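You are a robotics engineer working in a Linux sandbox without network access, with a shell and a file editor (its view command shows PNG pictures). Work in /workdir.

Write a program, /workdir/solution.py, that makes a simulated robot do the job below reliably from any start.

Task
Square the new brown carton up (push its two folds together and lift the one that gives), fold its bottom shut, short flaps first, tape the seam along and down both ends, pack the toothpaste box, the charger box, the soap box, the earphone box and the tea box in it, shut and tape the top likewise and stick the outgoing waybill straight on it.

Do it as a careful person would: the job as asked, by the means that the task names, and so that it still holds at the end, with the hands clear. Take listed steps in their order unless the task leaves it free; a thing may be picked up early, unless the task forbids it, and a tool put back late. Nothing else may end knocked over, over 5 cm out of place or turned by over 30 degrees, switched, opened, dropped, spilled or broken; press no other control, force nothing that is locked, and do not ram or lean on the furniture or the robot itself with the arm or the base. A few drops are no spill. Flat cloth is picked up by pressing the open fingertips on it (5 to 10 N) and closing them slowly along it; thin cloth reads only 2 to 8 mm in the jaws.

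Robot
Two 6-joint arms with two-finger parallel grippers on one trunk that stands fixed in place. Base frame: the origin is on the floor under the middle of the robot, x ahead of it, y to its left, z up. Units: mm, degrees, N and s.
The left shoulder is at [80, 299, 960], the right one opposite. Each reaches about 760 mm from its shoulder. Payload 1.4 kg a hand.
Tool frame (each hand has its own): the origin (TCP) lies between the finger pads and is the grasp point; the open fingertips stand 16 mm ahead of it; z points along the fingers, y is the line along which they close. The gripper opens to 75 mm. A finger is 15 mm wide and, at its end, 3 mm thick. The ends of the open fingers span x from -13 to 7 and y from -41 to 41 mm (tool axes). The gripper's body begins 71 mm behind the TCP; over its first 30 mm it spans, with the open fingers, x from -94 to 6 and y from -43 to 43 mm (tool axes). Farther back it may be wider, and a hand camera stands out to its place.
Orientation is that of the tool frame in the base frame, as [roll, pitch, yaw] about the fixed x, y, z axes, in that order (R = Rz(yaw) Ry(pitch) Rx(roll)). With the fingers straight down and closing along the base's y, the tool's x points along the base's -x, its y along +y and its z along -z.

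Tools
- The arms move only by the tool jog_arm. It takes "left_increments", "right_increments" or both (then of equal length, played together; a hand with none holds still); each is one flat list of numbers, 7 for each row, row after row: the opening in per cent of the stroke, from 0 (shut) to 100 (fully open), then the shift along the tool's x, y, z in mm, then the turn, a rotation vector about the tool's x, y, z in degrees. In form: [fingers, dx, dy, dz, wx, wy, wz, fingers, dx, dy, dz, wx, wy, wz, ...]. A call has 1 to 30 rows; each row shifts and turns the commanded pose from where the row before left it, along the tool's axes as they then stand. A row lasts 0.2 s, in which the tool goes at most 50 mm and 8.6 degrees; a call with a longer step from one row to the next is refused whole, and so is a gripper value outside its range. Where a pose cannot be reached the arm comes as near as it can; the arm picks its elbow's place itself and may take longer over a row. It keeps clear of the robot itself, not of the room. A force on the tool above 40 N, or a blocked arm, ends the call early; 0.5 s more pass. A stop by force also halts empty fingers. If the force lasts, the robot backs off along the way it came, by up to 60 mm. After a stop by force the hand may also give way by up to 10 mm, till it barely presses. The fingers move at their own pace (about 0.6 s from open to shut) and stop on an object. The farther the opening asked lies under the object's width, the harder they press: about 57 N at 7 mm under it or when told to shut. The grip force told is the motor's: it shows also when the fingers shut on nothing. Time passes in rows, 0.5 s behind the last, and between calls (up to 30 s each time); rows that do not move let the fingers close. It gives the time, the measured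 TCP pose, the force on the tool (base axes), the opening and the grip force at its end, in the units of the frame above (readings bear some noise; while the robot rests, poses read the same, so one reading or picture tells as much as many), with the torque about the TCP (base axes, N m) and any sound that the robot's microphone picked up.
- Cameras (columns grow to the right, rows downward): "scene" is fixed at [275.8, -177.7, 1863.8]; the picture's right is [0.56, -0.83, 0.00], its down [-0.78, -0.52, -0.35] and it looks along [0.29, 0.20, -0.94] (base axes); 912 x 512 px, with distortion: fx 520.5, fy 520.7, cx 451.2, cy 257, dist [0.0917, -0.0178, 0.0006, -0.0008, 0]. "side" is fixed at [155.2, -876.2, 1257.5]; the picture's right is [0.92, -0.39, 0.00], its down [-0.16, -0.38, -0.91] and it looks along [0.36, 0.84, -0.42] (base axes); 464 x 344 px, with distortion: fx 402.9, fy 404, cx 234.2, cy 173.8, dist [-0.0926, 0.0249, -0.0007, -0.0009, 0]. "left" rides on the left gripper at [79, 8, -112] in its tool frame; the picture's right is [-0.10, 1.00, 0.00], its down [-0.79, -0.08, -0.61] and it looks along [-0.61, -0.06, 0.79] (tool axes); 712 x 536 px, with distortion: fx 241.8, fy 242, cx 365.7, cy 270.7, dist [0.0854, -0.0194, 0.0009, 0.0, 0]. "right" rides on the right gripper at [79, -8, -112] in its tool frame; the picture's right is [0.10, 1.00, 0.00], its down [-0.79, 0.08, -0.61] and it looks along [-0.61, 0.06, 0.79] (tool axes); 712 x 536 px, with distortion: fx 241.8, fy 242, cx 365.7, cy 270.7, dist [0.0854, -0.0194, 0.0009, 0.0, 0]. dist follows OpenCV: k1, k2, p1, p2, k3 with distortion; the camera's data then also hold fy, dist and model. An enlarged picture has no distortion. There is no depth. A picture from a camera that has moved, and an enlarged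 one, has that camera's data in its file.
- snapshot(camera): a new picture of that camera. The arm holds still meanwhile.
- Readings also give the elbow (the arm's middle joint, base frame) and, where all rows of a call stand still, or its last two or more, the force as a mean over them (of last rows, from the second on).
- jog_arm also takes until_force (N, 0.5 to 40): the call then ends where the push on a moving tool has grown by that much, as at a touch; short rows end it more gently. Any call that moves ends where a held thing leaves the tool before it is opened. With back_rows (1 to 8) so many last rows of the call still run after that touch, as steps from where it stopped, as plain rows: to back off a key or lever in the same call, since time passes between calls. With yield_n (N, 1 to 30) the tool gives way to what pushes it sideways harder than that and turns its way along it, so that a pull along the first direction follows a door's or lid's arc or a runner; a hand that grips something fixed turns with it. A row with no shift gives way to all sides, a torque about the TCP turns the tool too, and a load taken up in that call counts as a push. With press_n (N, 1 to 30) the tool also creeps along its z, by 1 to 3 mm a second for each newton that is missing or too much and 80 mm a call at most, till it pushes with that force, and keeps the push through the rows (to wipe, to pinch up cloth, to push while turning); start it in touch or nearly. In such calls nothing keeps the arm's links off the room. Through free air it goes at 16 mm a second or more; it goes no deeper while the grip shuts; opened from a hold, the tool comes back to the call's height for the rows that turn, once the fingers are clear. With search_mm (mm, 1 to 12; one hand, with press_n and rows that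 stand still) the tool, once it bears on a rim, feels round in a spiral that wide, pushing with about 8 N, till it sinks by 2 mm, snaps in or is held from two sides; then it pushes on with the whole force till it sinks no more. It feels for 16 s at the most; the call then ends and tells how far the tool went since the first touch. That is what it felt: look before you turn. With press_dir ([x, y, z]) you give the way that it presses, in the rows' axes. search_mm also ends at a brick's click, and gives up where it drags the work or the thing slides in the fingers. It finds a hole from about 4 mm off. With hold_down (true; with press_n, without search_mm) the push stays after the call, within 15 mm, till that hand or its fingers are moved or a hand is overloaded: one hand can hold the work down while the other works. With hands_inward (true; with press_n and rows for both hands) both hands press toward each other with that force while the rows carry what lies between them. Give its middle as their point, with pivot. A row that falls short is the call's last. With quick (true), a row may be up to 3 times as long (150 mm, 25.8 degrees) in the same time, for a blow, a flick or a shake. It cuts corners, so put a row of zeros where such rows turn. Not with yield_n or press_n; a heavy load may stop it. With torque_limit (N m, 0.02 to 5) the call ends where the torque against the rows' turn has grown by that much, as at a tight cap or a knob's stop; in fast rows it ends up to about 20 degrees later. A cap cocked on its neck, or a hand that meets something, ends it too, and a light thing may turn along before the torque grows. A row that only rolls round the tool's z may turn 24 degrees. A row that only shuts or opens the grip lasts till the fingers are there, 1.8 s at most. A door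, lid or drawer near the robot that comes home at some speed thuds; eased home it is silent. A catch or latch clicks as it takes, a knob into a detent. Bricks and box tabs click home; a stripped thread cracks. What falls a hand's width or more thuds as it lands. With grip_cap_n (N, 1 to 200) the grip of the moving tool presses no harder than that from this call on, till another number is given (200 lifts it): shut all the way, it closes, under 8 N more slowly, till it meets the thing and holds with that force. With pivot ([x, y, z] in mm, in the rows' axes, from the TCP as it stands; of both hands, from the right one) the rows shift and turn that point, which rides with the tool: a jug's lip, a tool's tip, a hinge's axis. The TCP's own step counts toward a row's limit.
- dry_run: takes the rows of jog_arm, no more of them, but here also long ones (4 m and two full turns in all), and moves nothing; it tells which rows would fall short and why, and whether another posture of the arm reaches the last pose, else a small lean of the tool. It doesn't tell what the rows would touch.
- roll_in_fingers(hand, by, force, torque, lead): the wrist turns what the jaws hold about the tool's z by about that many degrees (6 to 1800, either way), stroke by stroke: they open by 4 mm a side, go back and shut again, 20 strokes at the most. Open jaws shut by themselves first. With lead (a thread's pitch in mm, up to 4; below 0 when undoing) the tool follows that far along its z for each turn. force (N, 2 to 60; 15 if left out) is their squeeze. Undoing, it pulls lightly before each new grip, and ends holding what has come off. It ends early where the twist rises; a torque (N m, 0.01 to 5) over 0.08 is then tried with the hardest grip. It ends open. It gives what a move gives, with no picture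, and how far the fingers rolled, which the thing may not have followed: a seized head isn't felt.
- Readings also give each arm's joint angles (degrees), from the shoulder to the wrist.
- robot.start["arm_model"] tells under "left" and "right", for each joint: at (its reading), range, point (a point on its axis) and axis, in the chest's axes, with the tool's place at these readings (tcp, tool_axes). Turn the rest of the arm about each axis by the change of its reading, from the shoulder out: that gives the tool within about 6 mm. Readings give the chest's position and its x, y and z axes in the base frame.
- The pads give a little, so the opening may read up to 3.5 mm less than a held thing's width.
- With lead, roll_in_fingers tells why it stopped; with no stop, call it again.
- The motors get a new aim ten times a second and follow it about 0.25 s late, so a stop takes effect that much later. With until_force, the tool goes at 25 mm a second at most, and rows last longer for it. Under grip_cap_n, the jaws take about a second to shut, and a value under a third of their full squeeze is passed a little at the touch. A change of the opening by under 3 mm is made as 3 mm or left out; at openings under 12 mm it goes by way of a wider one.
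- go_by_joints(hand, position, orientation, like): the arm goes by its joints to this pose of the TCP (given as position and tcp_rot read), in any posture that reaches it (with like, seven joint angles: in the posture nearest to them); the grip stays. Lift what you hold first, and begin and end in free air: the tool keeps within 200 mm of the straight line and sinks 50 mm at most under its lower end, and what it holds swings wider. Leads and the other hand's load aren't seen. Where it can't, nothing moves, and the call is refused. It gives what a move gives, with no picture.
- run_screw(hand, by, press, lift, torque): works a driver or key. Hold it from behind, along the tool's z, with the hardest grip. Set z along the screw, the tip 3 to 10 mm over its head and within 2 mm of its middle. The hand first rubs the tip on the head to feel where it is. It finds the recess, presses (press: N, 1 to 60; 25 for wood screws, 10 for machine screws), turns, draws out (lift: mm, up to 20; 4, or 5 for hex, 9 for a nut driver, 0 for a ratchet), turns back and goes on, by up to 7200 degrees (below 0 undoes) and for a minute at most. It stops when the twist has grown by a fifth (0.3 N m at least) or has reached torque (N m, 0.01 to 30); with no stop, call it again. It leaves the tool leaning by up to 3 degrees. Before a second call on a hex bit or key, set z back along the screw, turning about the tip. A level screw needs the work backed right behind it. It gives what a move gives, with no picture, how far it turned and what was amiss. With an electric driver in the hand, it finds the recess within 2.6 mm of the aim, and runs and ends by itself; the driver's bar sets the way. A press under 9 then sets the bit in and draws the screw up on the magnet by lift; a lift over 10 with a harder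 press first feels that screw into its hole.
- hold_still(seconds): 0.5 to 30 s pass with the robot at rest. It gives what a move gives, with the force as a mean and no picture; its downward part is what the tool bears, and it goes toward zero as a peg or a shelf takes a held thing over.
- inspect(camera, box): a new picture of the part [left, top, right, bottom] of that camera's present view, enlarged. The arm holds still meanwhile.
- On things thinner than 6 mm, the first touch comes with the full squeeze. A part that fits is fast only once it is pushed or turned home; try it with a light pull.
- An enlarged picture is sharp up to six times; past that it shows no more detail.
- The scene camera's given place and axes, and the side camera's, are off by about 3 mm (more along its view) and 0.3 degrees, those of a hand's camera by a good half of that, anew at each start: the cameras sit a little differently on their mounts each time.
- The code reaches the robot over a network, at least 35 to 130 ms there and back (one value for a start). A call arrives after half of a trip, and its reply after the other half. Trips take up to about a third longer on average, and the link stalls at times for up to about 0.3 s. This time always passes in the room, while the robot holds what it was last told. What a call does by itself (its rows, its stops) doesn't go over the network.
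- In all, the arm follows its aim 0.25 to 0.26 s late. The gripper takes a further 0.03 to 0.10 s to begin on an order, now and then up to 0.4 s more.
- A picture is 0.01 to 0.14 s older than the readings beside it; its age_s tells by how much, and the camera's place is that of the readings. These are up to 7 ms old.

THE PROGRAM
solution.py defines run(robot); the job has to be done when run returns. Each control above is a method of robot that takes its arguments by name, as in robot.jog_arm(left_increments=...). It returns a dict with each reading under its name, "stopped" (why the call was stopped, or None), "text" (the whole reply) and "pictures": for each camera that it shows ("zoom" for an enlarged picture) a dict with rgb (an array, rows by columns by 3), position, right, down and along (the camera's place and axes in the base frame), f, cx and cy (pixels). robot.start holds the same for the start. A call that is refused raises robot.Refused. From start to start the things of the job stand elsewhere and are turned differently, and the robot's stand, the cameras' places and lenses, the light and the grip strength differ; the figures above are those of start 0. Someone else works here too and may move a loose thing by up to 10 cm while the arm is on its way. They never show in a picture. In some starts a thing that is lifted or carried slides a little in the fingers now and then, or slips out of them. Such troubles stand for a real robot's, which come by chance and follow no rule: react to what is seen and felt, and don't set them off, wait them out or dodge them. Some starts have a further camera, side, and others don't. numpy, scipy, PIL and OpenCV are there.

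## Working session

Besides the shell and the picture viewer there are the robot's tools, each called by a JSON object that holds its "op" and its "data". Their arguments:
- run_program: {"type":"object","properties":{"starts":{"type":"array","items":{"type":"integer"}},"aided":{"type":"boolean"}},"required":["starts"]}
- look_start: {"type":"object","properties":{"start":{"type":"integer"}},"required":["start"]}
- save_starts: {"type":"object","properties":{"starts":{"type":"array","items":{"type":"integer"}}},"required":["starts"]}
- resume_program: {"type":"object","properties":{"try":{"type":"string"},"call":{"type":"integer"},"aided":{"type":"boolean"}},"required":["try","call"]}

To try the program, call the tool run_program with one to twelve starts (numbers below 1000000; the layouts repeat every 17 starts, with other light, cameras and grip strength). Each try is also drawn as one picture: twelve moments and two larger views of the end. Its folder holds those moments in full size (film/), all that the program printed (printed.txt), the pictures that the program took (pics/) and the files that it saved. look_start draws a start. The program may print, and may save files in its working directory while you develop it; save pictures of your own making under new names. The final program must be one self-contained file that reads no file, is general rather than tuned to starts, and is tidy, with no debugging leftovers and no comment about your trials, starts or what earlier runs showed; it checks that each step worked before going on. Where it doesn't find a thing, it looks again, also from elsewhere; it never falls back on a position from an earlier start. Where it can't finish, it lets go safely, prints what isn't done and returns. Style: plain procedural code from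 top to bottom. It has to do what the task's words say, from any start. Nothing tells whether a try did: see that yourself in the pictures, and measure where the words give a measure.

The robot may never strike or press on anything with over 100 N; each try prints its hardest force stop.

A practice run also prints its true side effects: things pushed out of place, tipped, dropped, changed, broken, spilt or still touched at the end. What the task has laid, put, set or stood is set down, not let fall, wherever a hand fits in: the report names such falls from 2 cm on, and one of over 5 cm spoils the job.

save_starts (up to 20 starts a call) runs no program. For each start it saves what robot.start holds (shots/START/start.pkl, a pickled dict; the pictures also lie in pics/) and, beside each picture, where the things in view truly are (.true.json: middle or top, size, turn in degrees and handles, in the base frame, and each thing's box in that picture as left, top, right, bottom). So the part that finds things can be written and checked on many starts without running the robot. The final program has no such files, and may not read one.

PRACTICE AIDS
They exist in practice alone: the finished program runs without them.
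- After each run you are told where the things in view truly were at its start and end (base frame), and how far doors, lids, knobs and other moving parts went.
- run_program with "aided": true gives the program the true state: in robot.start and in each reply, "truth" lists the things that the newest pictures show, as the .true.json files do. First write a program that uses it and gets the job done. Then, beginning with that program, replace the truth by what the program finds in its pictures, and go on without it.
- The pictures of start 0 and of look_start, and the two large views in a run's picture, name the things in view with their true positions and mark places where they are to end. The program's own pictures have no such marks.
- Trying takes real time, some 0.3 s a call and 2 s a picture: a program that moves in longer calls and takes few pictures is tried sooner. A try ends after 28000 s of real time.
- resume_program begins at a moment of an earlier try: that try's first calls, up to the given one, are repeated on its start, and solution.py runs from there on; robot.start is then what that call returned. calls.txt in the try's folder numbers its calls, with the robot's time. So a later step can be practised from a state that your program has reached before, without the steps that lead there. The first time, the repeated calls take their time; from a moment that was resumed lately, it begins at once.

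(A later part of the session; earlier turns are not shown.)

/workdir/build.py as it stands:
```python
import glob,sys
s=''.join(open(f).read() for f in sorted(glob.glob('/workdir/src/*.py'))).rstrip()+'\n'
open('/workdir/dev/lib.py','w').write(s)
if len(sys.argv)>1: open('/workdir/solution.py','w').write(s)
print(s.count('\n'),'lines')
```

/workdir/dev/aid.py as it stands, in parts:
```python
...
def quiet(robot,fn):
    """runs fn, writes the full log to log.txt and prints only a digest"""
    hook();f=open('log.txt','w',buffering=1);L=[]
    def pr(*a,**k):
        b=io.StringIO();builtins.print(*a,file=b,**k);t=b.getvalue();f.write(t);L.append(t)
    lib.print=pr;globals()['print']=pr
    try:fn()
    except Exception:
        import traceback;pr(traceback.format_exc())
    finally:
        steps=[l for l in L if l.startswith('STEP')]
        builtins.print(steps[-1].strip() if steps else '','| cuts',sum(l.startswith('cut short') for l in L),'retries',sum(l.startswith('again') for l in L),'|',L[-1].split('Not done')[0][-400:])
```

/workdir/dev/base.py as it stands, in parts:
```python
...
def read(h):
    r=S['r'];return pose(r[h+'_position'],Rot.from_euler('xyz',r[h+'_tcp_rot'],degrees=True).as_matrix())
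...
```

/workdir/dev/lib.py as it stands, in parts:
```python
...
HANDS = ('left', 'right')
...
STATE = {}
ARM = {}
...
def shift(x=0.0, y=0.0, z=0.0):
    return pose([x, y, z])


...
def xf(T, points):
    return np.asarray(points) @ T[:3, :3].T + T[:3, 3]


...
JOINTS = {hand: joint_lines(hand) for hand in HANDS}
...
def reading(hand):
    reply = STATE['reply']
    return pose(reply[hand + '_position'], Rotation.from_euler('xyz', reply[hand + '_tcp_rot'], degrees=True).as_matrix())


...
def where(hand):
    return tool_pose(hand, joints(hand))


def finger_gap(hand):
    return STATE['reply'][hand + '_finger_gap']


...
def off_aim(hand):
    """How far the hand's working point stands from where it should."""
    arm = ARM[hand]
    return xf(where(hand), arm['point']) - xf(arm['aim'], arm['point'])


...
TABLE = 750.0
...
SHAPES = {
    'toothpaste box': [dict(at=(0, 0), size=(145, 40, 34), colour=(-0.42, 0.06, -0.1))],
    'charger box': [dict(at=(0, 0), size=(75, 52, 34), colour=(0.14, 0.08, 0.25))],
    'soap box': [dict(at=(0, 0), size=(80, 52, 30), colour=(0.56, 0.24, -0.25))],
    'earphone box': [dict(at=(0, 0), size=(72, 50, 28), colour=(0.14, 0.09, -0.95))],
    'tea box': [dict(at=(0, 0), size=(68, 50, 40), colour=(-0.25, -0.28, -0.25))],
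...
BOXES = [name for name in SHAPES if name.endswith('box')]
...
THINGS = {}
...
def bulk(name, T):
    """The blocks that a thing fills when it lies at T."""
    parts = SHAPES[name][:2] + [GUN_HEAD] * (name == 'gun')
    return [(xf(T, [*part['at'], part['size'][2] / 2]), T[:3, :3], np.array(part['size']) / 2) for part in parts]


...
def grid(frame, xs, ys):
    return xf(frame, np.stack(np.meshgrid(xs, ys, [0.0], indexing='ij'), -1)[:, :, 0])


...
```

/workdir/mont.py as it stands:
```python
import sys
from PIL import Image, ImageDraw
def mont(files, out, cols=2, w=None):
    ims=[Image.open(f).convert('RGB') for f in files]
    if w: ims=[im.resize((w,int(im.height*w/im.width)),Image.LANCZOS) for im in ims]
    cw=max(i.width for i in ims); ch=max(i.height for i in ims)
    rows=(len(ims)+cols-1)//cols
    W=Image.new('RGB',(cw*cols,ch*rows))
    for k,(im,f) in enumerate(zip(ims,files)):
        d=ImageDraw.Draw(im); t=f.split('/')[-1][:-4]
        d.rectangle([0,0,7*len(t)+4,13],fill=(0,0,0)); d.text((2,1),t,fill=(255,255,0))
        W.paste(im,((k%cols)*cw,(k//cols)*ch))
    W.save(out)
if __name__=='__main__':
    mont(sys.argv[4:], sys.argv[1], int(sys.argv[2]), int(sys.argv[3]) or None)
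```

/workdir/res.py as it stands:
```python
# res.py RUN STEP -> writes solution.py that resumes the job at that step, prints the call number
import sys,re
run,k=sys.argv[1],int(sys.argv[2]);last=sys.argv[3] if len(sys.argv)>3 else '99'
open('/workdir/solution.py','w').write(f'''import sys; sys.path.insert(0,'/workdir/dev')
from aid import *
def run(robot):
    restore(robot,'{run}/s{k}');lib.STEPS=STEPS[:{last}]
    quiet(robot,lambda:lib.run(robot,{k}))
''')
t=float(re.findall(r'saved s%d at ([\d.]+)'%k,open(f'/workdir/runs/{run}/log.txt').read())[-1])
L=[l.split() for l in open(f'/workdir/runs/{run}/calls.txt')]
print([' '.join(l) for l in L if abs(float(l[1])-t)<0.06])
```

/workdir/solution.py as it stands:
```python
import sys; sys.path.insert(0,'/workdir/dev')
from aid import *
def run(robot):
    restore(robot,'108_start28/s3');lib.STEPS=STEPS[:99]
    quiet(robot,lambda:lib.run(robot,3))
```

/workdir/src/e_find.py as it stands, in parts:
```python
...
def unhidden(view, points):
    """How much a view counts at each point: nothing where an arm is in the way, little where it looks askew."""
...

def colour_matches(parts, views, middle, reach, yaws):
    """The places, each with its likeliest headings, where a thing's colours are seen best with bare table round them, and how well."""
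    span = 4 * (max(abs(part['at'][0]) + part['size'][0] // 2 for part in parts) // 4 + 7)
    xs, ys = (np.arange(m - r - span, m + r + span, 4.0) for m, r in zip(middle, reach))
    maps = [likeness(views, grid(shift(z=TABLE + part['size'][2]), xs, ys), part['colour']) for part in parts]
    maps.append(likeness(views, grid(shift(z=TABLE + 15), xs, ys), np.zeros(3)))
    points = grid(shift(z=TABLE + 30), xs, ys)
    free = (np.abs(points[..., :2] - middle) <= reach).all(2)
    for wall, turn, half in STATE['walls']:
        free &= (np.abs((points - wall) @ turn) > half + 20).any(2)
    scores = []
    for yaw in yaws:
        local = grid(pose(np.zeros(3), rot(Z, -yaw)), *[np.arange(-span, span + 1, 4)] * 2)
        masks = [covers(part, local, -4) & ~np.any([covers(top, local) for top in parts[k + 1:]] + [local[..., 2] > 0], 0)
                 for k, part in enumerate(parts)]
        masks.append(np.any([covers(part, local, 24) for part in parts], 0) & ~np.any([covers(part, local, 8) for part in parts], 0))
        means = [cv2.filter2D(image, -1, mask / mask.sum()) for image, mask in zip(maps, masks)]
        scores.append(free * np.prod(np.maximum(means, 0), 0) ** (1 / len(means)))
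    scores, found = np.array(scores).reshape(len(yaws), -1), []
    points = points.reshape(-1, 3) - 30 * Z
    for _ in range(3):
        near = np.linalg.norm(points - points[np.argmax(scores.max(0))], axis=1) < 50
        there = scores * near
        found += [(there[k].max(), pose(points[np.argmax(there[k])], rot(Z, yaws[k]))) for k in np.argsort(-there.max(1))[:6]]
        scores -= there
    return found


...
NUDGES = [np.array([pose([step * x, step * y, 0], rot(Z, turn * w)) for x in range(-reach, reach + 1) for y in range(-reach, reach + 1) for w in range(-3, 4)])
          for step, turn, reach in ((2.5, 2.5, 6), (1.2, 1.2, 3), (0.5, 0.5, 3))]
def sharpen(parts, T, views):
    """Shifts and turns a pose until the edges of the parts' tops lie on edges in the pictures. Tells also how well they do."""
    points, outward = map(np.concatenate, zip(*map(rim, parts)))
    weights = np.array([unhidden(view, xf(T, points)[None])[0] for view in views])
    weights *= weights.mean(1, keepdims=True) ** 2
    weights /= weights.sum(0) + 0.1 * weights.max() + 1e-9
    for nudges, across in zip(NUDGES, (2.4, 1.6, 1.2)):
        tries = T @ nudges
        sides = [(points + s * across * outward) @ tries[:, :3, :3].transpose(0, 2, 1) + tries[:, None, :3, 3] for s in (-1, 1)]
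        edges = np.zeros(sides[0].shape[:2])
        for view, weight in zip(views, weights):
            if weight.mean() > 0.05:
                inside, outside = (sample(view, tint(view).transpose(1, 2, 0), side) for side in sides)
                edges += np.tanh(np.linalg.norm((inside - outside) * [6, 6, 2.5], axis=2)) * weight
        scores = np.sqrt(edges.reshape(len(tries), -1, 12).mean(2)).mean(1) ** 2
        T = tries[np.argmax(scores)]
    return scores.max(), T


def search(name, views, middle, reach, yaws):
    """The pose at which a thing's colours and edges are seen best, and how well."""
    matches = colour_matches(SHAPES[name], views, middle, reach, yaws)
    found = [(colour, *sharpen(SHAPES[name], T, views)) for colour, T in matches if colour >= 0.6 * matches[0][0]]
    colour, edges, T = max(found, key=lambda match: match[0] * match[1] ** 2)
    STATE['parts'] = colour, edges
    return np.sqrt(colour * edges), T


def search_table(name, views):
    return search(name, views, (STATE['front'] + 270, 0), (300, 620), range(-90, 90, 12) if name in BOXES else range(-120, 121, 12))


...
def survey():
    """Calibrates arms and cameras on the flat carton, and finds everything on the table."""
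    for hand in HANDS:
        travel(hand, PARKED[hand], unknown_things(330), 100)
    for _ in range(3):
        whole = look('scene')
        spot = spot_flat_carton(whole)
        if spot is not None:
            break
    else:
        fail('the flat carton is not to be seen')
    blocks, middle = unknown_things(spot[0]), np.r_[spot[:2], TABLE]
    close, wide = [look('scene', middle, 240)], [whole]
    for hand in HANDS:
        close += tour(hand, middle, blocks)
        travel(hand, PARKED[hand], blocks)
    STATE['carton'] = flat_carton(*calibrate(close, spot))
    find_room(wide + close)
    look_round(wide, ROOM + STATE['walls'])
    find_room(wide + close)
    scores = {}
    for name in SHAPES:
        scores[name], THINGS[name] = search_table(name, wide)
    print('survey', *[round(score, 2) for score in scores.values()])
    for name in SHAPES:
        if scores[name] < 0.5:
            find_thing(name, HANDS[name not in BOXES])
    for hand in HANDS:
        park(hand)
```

```bash
cd /workdir && python3 - <<'E'
import re
s=open('dev/aid.py').read()
s=s.replace("""    lib.print=pr;globals()['print']=pr
""","""    lib.print=pr;globals()['print']=pr
    import sys
    tf=open('trace.txt','w',buffering=1);send0=lib.send
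    def send(tracks,*a,**k):
        ok=send0(tracks,*a,**k);fr=sys._getframe(1);names=[]
        while fr and len(names)<3:
            if fr.f_code.co_name not in('<lambda>','run'):names.append(fr.f_code.co_name)
            fr=fr.f_back
        r=STATE['reply']
        tf.write('%.1f %s %s\\n'%(r['clock'],'<'.join(names),' | '.join('%s at %s off %s give %d F %s gap %.1f'%(h[0],xf(where(h),ARM[h]['point']).round().astype(int),off_aim(h).round().astype(int),np.linalg.norm(ARM[h]['sent'][:3,3]-reading(h)[:3,3]),np.round(r[h+'_contact_force']).astype(int),finger_gap(h)) for h in tracks)+('' if ok else ' CUT')))
        return ok
    lib.send=send
""")
open('dev/aid.py','w').write(s)

s=open('src/e_find.py').read()
s=s.replace('''def colour_matches(parts, views, middle, reach, yaws):
    """The places, each with its likeliest headings, where a thing's colours are seen best with bare table round them, and how well."""
''','''def colour_matches(name, views, middle, reach, yaws):
    """The free places, each with its likeliest headings, where a thing's colours are seen best with bare table round them, and how well."""
    parts = SHAPES[name]
''')
s=s.replace('''    for wall, turn, half in STATE['walls']:
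        free &= (np.abs((points - wall) @ turn) > half + 20).any(2)
''','''    free &= np.linalg.norm(points - JOINTS[HANDS[name not in BOXES]][0][0], axis=2) < 740
    for taken, turn, half in STATE['walls'] + [part for other, T in THINGS.items() if other != name for part in bulk(other, T)]:
        free &= (np.abs((points - taken) @ turn) > half + 12).any(2)
''')
s=s.replace("matches = colour_matches(SHAPES[name], views, middle, reach, yaws)","matches = colour_matches(name, views, middle, reach, yaws)")
s=s.replace('''    for name in SHAPES:
        scores[name], THINGS[name] = search_table(name, wide)
''','''    for name in sorted(SHAPES, key=lambda name: name == 'charger box'):
        scores[name], THINGS[name] = search_table(name, wide)
''')
open('src/e_find.py','w').write(s)
E
python3 build.py; cat e4.py e5.py; python3 res.py 109_start28 7 8
```

```text
2072 lines
from e1 import *
mode=sys.argv[1]
for run in RUNS:
    close,wide,near,tr,found,off=data(run);o=[];t0=time.time()
    for n in SHAPES:
        G=true_pose(tr,n)
        if G is None and n=='gun':G=found[n].copy();G[:2,3]-=off
        if G is None or n not in near or (mode=='n1' and len(near[n])<2):o.append(' '*19);continue
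        views={'w':wide,'n0':near[n][:1],'n1':near[n][1:]}[mode]
        if not views:o.append(' '*19);continue
        sc,T=search(n,views,*((G[:2,3],(130,130)) if mode!='w' else ((500,0),(340,660))),range(-90,90,12) if n in BOXES else range(-48,49,12))
        o.append('%2d %2d'%tuple(100*np.array(STATE['parts']))+' '+err(T,G,off)+'  ')
    print(run[-2:],'|'.join(o),round(time.time()-t0,1))
import sys; sys.path.insert(0,'/workdir/dev')
from fake import *
import json,importlib
def pic(f):
    d=json.load(open(f+'.json'));d['rgb']=np.array(Image.open(f+'.png').convert('RGB'));return d
r=fake(12);THINGS.clear()
v=take_view('scene',pic('runs/108_start29/pics/003_scene'));v['arms']=[]
P=grid(shift(z=784),np.arange(800,150,-2),np.arange(520,-200,-2))
t=sample(v,tint(v).transpose(1,2,0),P)
print(STATE['table colour'],t[181:186,62:68].mean((0,1)))
find_room([v]);print(STATE['front'],STATE['left'],STATE['walls'][-1])
for n in BOXES:
    s,T=search_table(n,[v]);print(n,round(s,2),np.round(STATE['parts'],2),T[:2,3])
s,T=search('charger box',[v],(437,389),(40,40),range(-90,90,12));print(s,STATE['parts'],T[:2,3])
L=likeness([v],P,SHAPES['charger box'][0]['colour'])
sheet([sample(v,v['rgb'],P),np.dstack([L*255]*3),np.dstack([likeness([v],P,np.zeros(3))*255]*3)],3,500)
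['534 673.0 s jog_arm', '535 673.0 s inspect']
```

```bash
cd /workdir && python3 e5.py 2>&1 | tail -8
```

```text
       [-0. ,  1. , -0. ],
       [-0.5,  0. ,  0.9]]), array([ 50., 210., 170.]))
toothpaste box 0.67 [0.6 0.8] [416.3 203.5]
charger box 0.59 [0.6 0.6] [445.8 394. ]
soap box 0.72 [0.8 0.7] [410.5 295.5]
earphone box 0.69 [0.8 0.6] [572.8 177.5]
tea box 0.64 [0.6 0.7] [314.2 334.7]
0.5896410010288369 (np.float64(0.5798108633055707), np.float64(0.5996377993198397)) [445.8 394.2]
```

{"op": "resume_program", "data": {"try": "109_start28", "call": 535, "aided": true}}

```text
start 28: the program ran to its end; ended at 752 s after 67 calls; force stops 1, the hardest at 53 N; side effects: none; picture: runs/110_start28/film.png
truly, at the start (base frame, mm): new brown carton middle [408.0, 67.0, 752.0], turned -105.0 degrees; toothpaste box middle [276.0, 359.0, 767.0], turned 95.0 degrees; new brown carton inside top [365.0, 79.0, 828.0], turned -105.0 degrees; charger box middle [364.0, 342.0, 767.0], turned -57.0 degrees; soap box middle [567.0, 417.0, 765.0], turned -71.0 degrees; earphone box middle [491.0, 238.0, 764.0], turned 88.0 degrees; tea box middle [453.0, 465.0, 770.0], turned 150.0 degrees; outgoing waybill middle [359.0, -446.0, 825.0], turned -64.0 degrees; new brown carton back bottom flap middle [283.0, -54.0, 761.0], turned to 0.0 degrees (shut 90.0, open 0.0); new brown carton right bottom flap middle [278.0, -89.0, 754.0], turned to -0.0 degrees (shut 90.0, open 0.0); new brown carton front bottom flap middle [323.0, 90.0, 752.0], turned to 0.0 degrees (shut 90.0, open 0.0); new brown carton back wall middle [369.0, -78.0, 761.0], turned to 178.0 degrees (shut 90.0, open 0.0); new brown carton left bottom flap middle [336.0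, 123.0, 758.0], turned to 0.0 degrees (shut 90.0, open 0.0); new brown carton right wall middle [360.0, -112.0, 754.0], turned to 2.0 degrees (shut 90.0, open 0.0); new brown carton left wall middle [418.0, 101.0, 758.0], turned to 2.0 degrees (shut 90.0, open 0.0); new brown carton back top flap middle [455.0, -101.0, 761.0], turned to 0.0 degrees (shut 90.0, open 0.0)
truly, at the end (base frame, mm): new brown carton middle [458.0, 4.0, 802.0], turned -40.0 degrees; toothpaste box middle [247.0, 301.0, 767.0], turned 102.0 degrees; new brown carton inside top [409.0, -54.0, 758.0], turned -40.0 degrees; charger box middle [364.0, 342.0, 767.0], turned -57.0 degrees; soap box middle [567.0, 417.0, 765.0], turned -71.0 degrees; earphone box middle [491.0, 238.0, 764.0], turned 88.0 degrees; tea box middle [453.0, 465.0, 770.0], turned 150.0 degrees; outgoing waybill middle [359.0, -446.0, 825.0], turned -64.0 degrees; new brown carton right top flap middle [496.0, -127.0, 887.0], turned to 0.1 degrees (shut 90.0, open 0.0); blue tape gun middle [588.0, -318.0, 779.0], turned -70.0 degrees; label feeder middle [391.0, -430.0, 787.0], turned -64.0 degrees; new brown carton right wall middle [496.0, -128.0, 802.0], turned to 88.6 degrees (shut 90.0, open 0.0); new brown carton back top flap middle [362.0, -115.0, 891.0], turned to 1.0 degrees (shut 90.0, open 0.0); new brown carton left top flap middle [325.0, 16.0, 887.0], turned to 1.0 degrees (shut 90.0, open 0.0); new brown carton left wall middle [324.0, 16.0, 802.0], turned to 88.6 degrees (shut 90.0, open 0.0); new brown carton right bottom flap middle [466.0, -104.0, 756.0], turned to 89.9 degrees (shut 90.0, open 0.0)
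truly, parts that move: new brown carton back bottom flap turns from 90 (shut) to 0 (open) degrees: 0 at the start, -0.3 to 90.4 on the way, 90.1 at the end; new brown carton right bottom flap turns from 90 (shut) to 0 (open) degrees: -0 at the start, -0.2 to 145.2 on the way, 89.9 at the end; new brown carton front bottom flap turns from 90 (shut) to 0 (open) degrees: 0 at the start, 0 to 90.4 on the way, 90.2 at the end; new brown carton back wall turns from 90 (shut) to 0 (open) degrees: 178 at the start, 80 to 178 on the way, 91.4 at the end; new brown carton left bottom flap turns from 90 (shut) to 0 (open) degrees: 0 at the start, 0 to 150.3 on the way, 89.9 at the end; new brown carton right wall turns from 90 (shut) to 0 (open) degrees: 2 at the start, 2 to 100 on the way, 88.6 at the end; new brown carton left wall turns from 90 (shut) to 0 (open) degrees: 2 at the start, 2 to 100 on the way, 88.6 at the end; new brown carton back top flap turns from 90 (shut) to 0 (open) degrees: 0 at the start, -0.3 to 7.7 on the way, 1 at the end
STEP 7 pack the boxes | cuts 1 retries 0 | Stopped: the toothpaste box cannot be gripped.
```

```bash
cd /workdir && cut -c1-200 runs/110_start28/log.txt | head -24; head -24 runs/110_start28/trace.txt | cut -c1-170
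```

```text
STEP 7 pack the boxes
  near toothpaste box 0.59 [-4.  3.] 0
pack a box 9 (0, 41)
  near toothpaste box 0.44 [ 1. -4.] 1
cut short: stopped in row 1 (left hand): the force on the tool passed its limit at 53 N (the readings are from after the stop); the commanded pose is now the measured one
  gap 0.0 [6.1 2.4 0.4]
  near toothpaste box 0.38 [ 26. -46.] -76
  near toothpaste box 0.62 [-4.  1.] 0
pack a box 5 (1, 1)
  near toothpaste box 0.39 [ 11. -34.] 0
  near toothpaste box 0.63 [3. 4.] 0
pack a box 8 (0, 41)
  near toothpaste box 0.38 [  7. -31.] 0
  near toothpaste box 0.63 [0. 1.] 0
pack a box 8 (0, 41)
  near toothpaste box 0.37 [  9. -43.] 0
  near toothpaste box 0.65 [-0.  1.] 0
pack a box 8 (0, 41)
  near toothpaste box 0.44 [  7. -32.] 1
Stopped: the toothpaste box cannot be gripped. Not done: pack the boxes
675.2 travel<look_from<find_thing l at [290 325 879] off [-6 -1 -3] give 5 F [-3  1  1] gap 0.0
681.6 travel<pick<pack_box l at [260 387 851] off [ 0 -1  2] give 3 F [4 0 2] gap 74.4
684.6 follow<pick<pack_box l at [259 383 807] off [-2 -1 -2] give 3 F [-3  1  2] gap 74.4
685.4 settle<pick<pack_box l at [265 385 812] off [4 1 3] give 7 F [ 2 -1 -2] gap 74.4
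686.2 settle<pick<pack_box l at [256 383 806] off [-4 -1 -2] give 8 F [0 1 1] gap 74.4
686.9 settle<pick<pack_box l at [264 386 810] off [3 2 1] give 9 F [ 2  0 -2] gap 74.4
688.5 follow<pick<pack_box l at [258 384 782] off [-2  1 18] give 21 F [ 0 -3 33] gap 74.4
689.3 settle<pick<pack_box l at [255 383 785] off [0 0 0] give 0 F [0 0 3] gap 74.4 CUT
691.2 fingers<pick<pack_box l at [261 385 785] off [6 2 0] give 6 F [0 0 4] gap 0.0
693.0 fingers<pick<pack_box l at [271 389 787] off [16  6  2] give 16 F [1 0 4] gap 75.0
694.8 follow<pick<pack_box l at [257 384 867] off [ 2  1 -3] give 8 F [ 1  0 -3] gap 75.0
695.8 travel<look_from<find_thing l at [264 345 887] off [ 1  1 -3] give 8 F [ 0  1 -3] gap 75.0
700.9 travel<park<find_thing l at [202 301 989] off [-1  1 -5] give 9 F [ 0  1 -2] gap 75.0
703.6 travel<look_from<look_round r at [ 491 -414  943] off [ 7  4 10] give 13 F [-9  4 -3] gap 52.4
706.6 travel<look_from<look_round r at [ 516 -471  967] off [7 6 8] give 9 F [ 1  0 -1] gap 52.4
710.2 travel<look_from<look_round r at [ 236 -443  936] off [6 0 6] give 12 F [ 4 -3  1] gap 52.4
714.2 travel<look_from<look_round r at [ 539 -311  968] off [7 6 8] give 9 F [-9  2 -3] gap 52.4
717.2 travel<look_from<look_round l at [249 265 925] off [ 1  1 -6] give 2 F [0 0 2] gap 75.0
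720.0 travel<look_from<look_round l at [386 345 930] off [ 1  3 -1] give 5 F [-7 -3 -2] gap 75.0
724.8 travel<look_from<find_thing l at [278 296 881] off [ 0  0 -3] give 7 F [ 2  1 -1] gap 75.0
731.1 travel<pick<pack_box l at [242 276 846] off [ 3  1 -4] give 4 F [-1 -2  0] gap 75.0
734.6 travel<look_from<find_thing l at [235 288 888] off [ 2  0 -3] give 7 F [ 1 -1 -1] gap 75.0
737.9 travel<pick<pack_box l at [242 284 842] off [ 1  0 -7] give 3 F [ 1 -1  3] gap 75.0
741.1 travel<look_from<find_thing l at [239 292 887] off [ 4  0 -3] give 8 F [ 0  0 -2] gap 75.0
```

```bash
cd /workdir && ls runs/110_start28/pics | grep png | tr '\n' ' '; f=($(ls runs/110_start28/pics/*left.png)); python3 mont.py view/m.png 3 520 ${f[@]:0:4} ${f[-1]}
```

```text
584_zoom.png 587_left.png 590_left.png 591_scene.png 603_left.png 605_scene.png 608_right.png 611_right.png 614_right.png 617_right.png 620_left.png 623_left.png 626_left.png 629_left.png 630_scene.png 633_left.png 636_left.png 637_scene.png 640_left.png 643_left.png 644_scene.png 647_left.png 650_left.png 651_scene.png 
```

View /workdir/view/m.png

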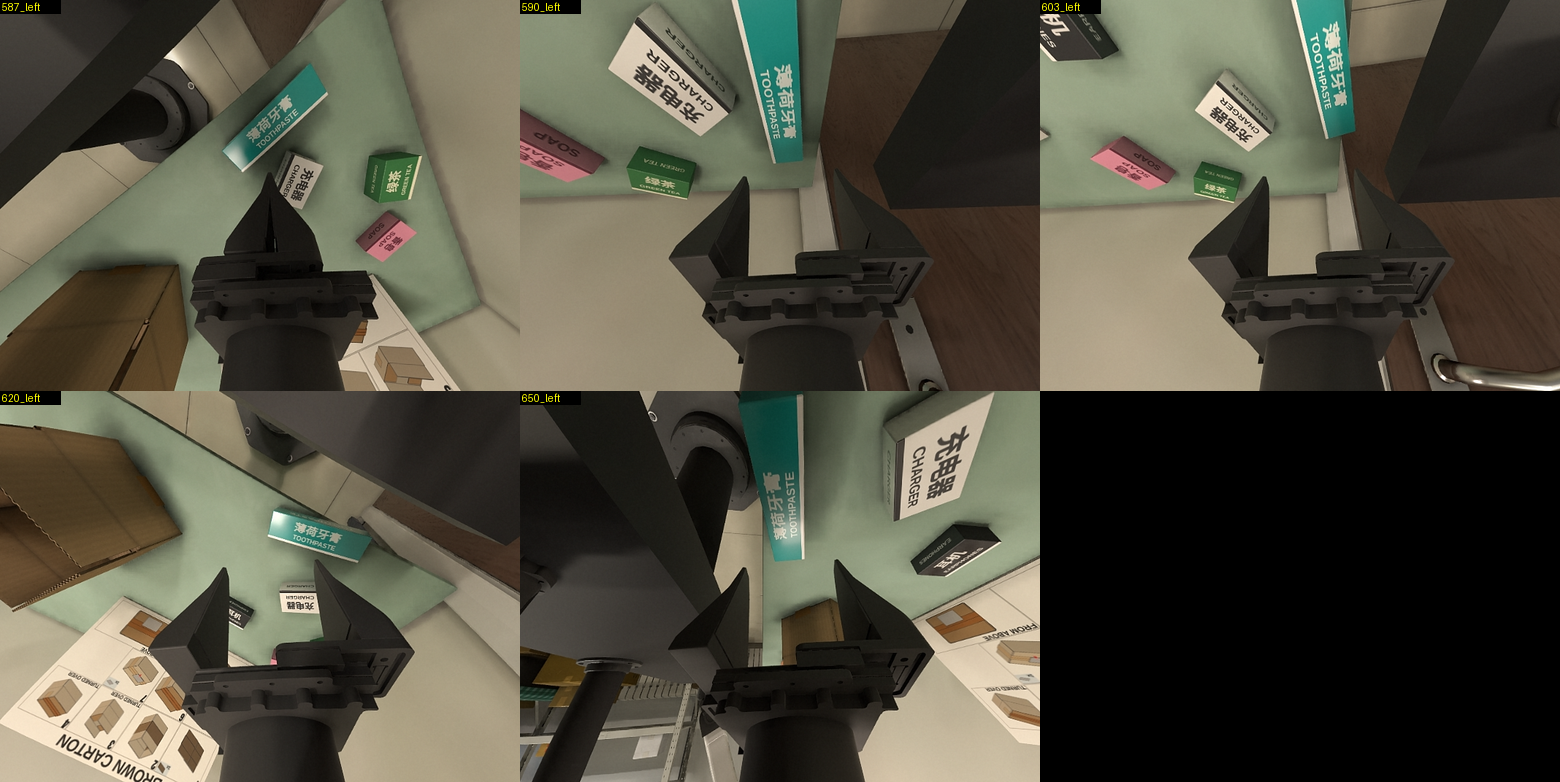

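```bash
cd /workdir && ls runs/109_start28/pics/*right.png runs/108_start30/pics/*right.png | tr '\n' ' '; f=($(ls runs/109_start28/pics/*right.png)); g=($(ls runs/108_start30/pics/*right.png)); python3 mont.py view/m.png 4 400 ${f[@]: -2} ${g[@]: -2}
```

```text
runs/108_start30/pics/000_right.png runs/108_start30/pics/035_right.png runs/108_start30/pics/038_right.png runs/108_start30/pics/042_right.png runs/108_start30/pics/046_right.png runs/108_start30/pics/049_right.png runs/108_start30/pics/053_right.png runs/108_start30/pics/056_right.png runs/108_start30/pics/062_right.png runs/108_start30/pics/072_right.png runs/108_start30/pics/076_right.png runs/109_start28/pics/402_right.png runs/109_start28/pics/406_right.png 
```

View /workdir/view/m.png

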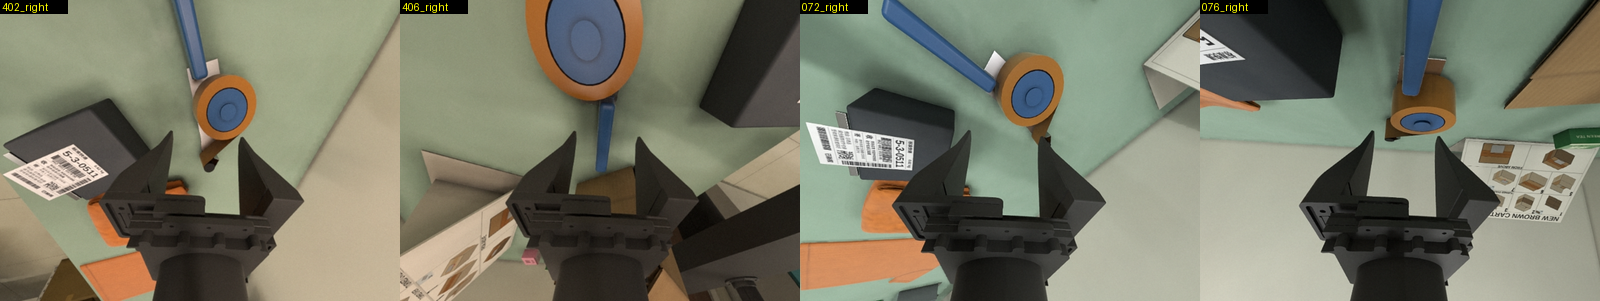

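```bash
cd /workdir && cat e1.py | head -40; python3 e4.py n1 2>&1 | tail -14 > /tmp/before.txt; cat /tmp/before.txt
```

```text
import sys; sys.path.insert(0,'/workdir/dev')
from off import *
import glob
def true_pose(tr,n):
    k={'gun':'blue tape gun','feeder':'outgoing waybill'}.get(n,n)
    if k not in tr:return None
    at={'gun':[93.9,16.4,0],'feeder':[-36,0,0]}.get(n,[0,0,0]);R=rot(Z,tr[k]['yaw']+90*(n=='feeder'))
    return placed([*tr[k]['centre'][:2],TABLE],R,at)
def data(run):
    rest(run+'/state');d=pickle.load(open(f'/workdir/runs/{run}/data.pkl','rb'))
    tr=d[3];c=STATE['carton']
    # common offset from the flat carton's front wall
    off=panels(c)[2][0][:2]-tr['new brown carton']['centre'][:2] if 'new brown carton' in tr else 0
    off2=panels(c)[3][0][:2]-tr['new brown carton']['centre'][:2] if 'new brown carton' in tr else 0
    return (*d,min(off,off2,key=np.linalg.norm))
def err(T,G,off,period=180):
    if T is None or G is None:return '   -   '
    return '%3d %3d %3d'%(*(T[:2,3]-G[:2,3]-off).round(),round(wrap(heading(T[:3,0])-heading(G[:3,0]),period)))
RUNS=sorted(r.split('/')[-2] for r in glob.glob('/workdir/runs/09[5-9]*/data.pkl'))
if __name__=='__main__':
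  for run in RUNS:
    close,wide,near,tr,found,off=data(run)
    print(run,off.round(),len(wide),STATE['front'],STATE['left'],' | '.join(err(found.get(n),true_pose(tr,n),off) for n in SHAPES))
18 47 61   0   3  -1  |55 67  -1   2   0  |63 80  -1   0  -1  |59 67  -1  -1  -1  |40 68  -1   1   0  |46 46   7   0   0  |                    2.2
19 46 82  -3  -1   0  |52 68   1   2  -1  |65 81   0   1  -1  |41 72   6  -2   0  |51 80   0   0   0  |56 38  -1   0   0  |                    1.9
20 57 76  -7   3   0  |61 67  -5   3   0  |41 75  -6   3   1  |70 72  -3   3   0  |56 74   1   1   1  |51 42   7   2  -1  |                    1.8
21 42 79  -2  -1  -1  |51 71   1   0  -1  |41 81  -1   2   0  |66 73  -1   2   0  |56 75   1   1  -1  |52 48   6   1  -1  |                    2.4
23 49 74   1   6  -1  |                   |50 78   2   9   0  |53 69  -9   7   2  |56 74  -1   4  -1  |44 47   9   2  -1  |                    1.7
24 56 79   1  -1   0  |57 67   1  -1  -1  |62 79   3  -1  -1  |57 57   2  -3  -1  |50 73   4  -2  -1  |41 46   5   1  -1  |                    2.0
25 46 83   3  -1   0  |39 62   4  -2   0  |34 87   6  -1   0  |61 75   5  -2   0  |59 69   4  -2  -1  |31 33   5   1  -1  |                    2.3
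27 51 77   0   2  -1  |54 57   0   2   1  |54 25   1   1  -3  |56 64   0   4   0  |37 75   0   3   0  |55 35   4   0  -2  |                    2.1
```

```bash
cd /workdir && python3 - <<'E'
s=open('src/e_find.py').read()
s=s.replace('''    points = grid(shift(z=TABLE + 30), xs, ys)
    free =''','''    points = grid(shift(z=TABLE + 30), xs, ys)
    shown = 1 - 0.05 / (0.05 + sum(unhidden(view, points) for view in views))
    free =''')
s=s.replace('''        means = [cv2.filter2D(image, -1, mask / mask.sum()) for image, mask in zip(maps, masks)]
''','''        means = [cv2.filter2D(image, -1, mask / mask.sum()) / (cv2.filter2D(shown, -1, mask / mask.sum()) + 0.1) ** 0.75
                 for image, mask in zip(maps, masks)]
''')
s=s.replace('''    for nudges, across in zip(NUDGES, (2.4, 1.6, 1.2)):''','''    shown = weights.sum(0).reshape(-1, 12).mean(1)
    for nudges, across in zip(NUDGES, (2.4, 1.6, 1.2)):''')
s=s.replace('''        scores = np.sqrt(edges.reshape(len(tries), -1, 12).mean(2)).mean(1) ** 2
''','''        scores = np.sqrt(edges.reshape(len(tries), -1, 12).mean(2) * shown).mean(1) ** 2 / (shown.mean() + 0.05) ** 1.6
''')
open('src/e_find.py','w').write(s)
E
python3 build.py; for m in n1 n0 w; do python3 e4.py $m 2>&1 | tail -8; echo; done
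```

```text
2075 lines
18 52 61   0   3   0  |55 67  -1   2   0  |65 79  -1   0  -1  |60 67   0  -1  -1  |41 68  -1   1   0  |46 51   7   0   0  |                    2.9
19 46 82  -3  -1   0  |54 68   1   2  -1  |65 81   0   1  -1  |53 74   6  -2   0  |50 79   0   0   0  |56 49  -1   0   0  |                    2.4
20 57 77  -7   3   0  |61 67  -5   3   0  |43 77  -6   4   0  |74 73  -3   2   0  |58 75   1   1   0  |50 52   7   2  -1  |                    2.4
21 43 81  -2  -1  -1  |52 70   1   0  -1  |42 81  -1   2   0  |66 73  -1   2   0  |56 75   1   1  -1  |54 64   6   1  -1  |                    2.3
23 50 75   1   6  -1  |                   |55 79   2   9   0  |53 67  -9   7   2  |57 73   0   5  -1  |43 49   9   2  -1  |                    2.5
24 55 80   1  -1   0  |57 66   1  -1  -1  |63 79   3  -2  -1  |59 58   2  -3  -1  |49 71   4  -2  -1  |41 55   5   0   0  |                    2.9
25 45 83   3  -1   1  |40 62   4  -2   0  |33 85   6  -1   0  |62 75   5  -2   0  |56 67   4  -2  -1  |45 44   5  -4   1  |                    2.7
27 51 78   0   2  -1  |59 63  -1   3   0  |60 38   1   1  -3  |56 63   0   2   0  |37 74   0   3   0  |56 47   5   0  -1  |                    2.5

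18 43 83   2   2  -1  |66 70   0   0   0  |68 71  -1   2  -1  |73 69  -3  -2   0  |47 79   1  -1  -1  |60 79   4  -4   1  |63 65  -3  -3   0   2.8
19 43 78  -2   0   0  |69 69   0   4  -1  |70 81  -1   3   0  |79 77   2  -2   0  |57 81   0   2   0  |58 71   5  -4   2  |54 71   1  -3   0   3.2
20 40 83  -5   2   0  |58 72  -5   2   0  |34 39 -16   8 -20  |75 63  -2   2   0  |66 74  -5   4   0  |55 78   8   0   0  |62 67   2   2   1   3.1
21 41 85  -1   3  -1  |84 76   0   0  -1  |70 86  -1   1   0  |63 75  -1   4   0  |60 79   0   1  -1  |57 70   6  -2   0  |60 65  -4  -3   0   2.8
23 57 75  -3   7   0  |51 66  -4  10   1  |72 74  -7   5   0  |58 76  -6   7   0  |50 82  -3   3   0  |64 79   8  -2   0  |59 69   2  -1   1   2.6
24 44 78   1   0  -1  |76 71   1  -2  -1  |56 85   2  -1  -1  |79 73   2  -4  -1  |48 81   4  -1  -1  |44 71  -3  -3  -2  |62 64 -11  -8  -1   2.5
25 49 78   4   0   0  |77 74   4   0   0  |51 84   4  -2   1  |54 73   6  -5  -1  |65 81   4  -2   0  |57 70   6  -4   0  |57 68  -3  -1   0   2.6
27 42 82   0   1   0  |78 55  -5   1   0  |73 70   0   2   0  |63 68   0   0  -1  |52 79   1   1   0  |52 76   2  -5  -1  |62 69  -6  -9  -1   2.8

18 56 62   0   1   0  |69 49   1  -2   0  |66 63  -1   0  -1  |68 43   1  -1   0  |57 62  -1   0   0  |52 72   5  -2   0  |62 58  -2  -4   0   11.7
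19 53 75  -5  -1   0  |72 57   2  -1  -1  |71 68   2  -2   0  |80 60  -1  -1   0  |63 63  -2   2   0  |55 67   0   0   0  |59 37  -1   1  -1   9.1
20 41 68  -7   1   0  |80 60  -6   3   0  |55 61  -7   0   0  |79 52  -8   4   0  |67 57  -5   2   1  |52 66   7   1  -1  |60 62   2   1   0   7.8
21 48 75   1   1   0  |85 61   2   0   0  |77 71   0   1   1  |73 68   2   0   1  |65 65   5  -9  -1  |56 73   6   1  -1  |67 41   1  -1   1   5.9
23 62 51   5  -1   0  |70 44  -4  -3   1  |78 50  -2   0   0  |73 40   0  -1   0  |47 33   0  -1   1  |48 63   9  -3   1  |63 52   0  -1   0   6.9
24 45 76   2   1   0  |69 45  -1  -2  -1  |68 62   2  -1  -1  |76 62   1  -1   0  |61 57  -2   0   0  |43 60   4   1  -2  |62 45 -10 -10  -1   9.0
25 36 75   3   2   0  |64 37   3  -1   3  |69 53   0  -1   0  |72 51   0  -3   1  |67 58  -1  -1   0  |54 67   6   1   0  |60 57  -4  -3   1   6.5
27 53 73  -1   0  -1  |86 41  -2   0  -1  |77 57   0  -1   0  |67 54   0  -2  -1  |61 64   0  -2  -1  |56 64   5   1  -1  |60 35   3  -1   0   6.9
```

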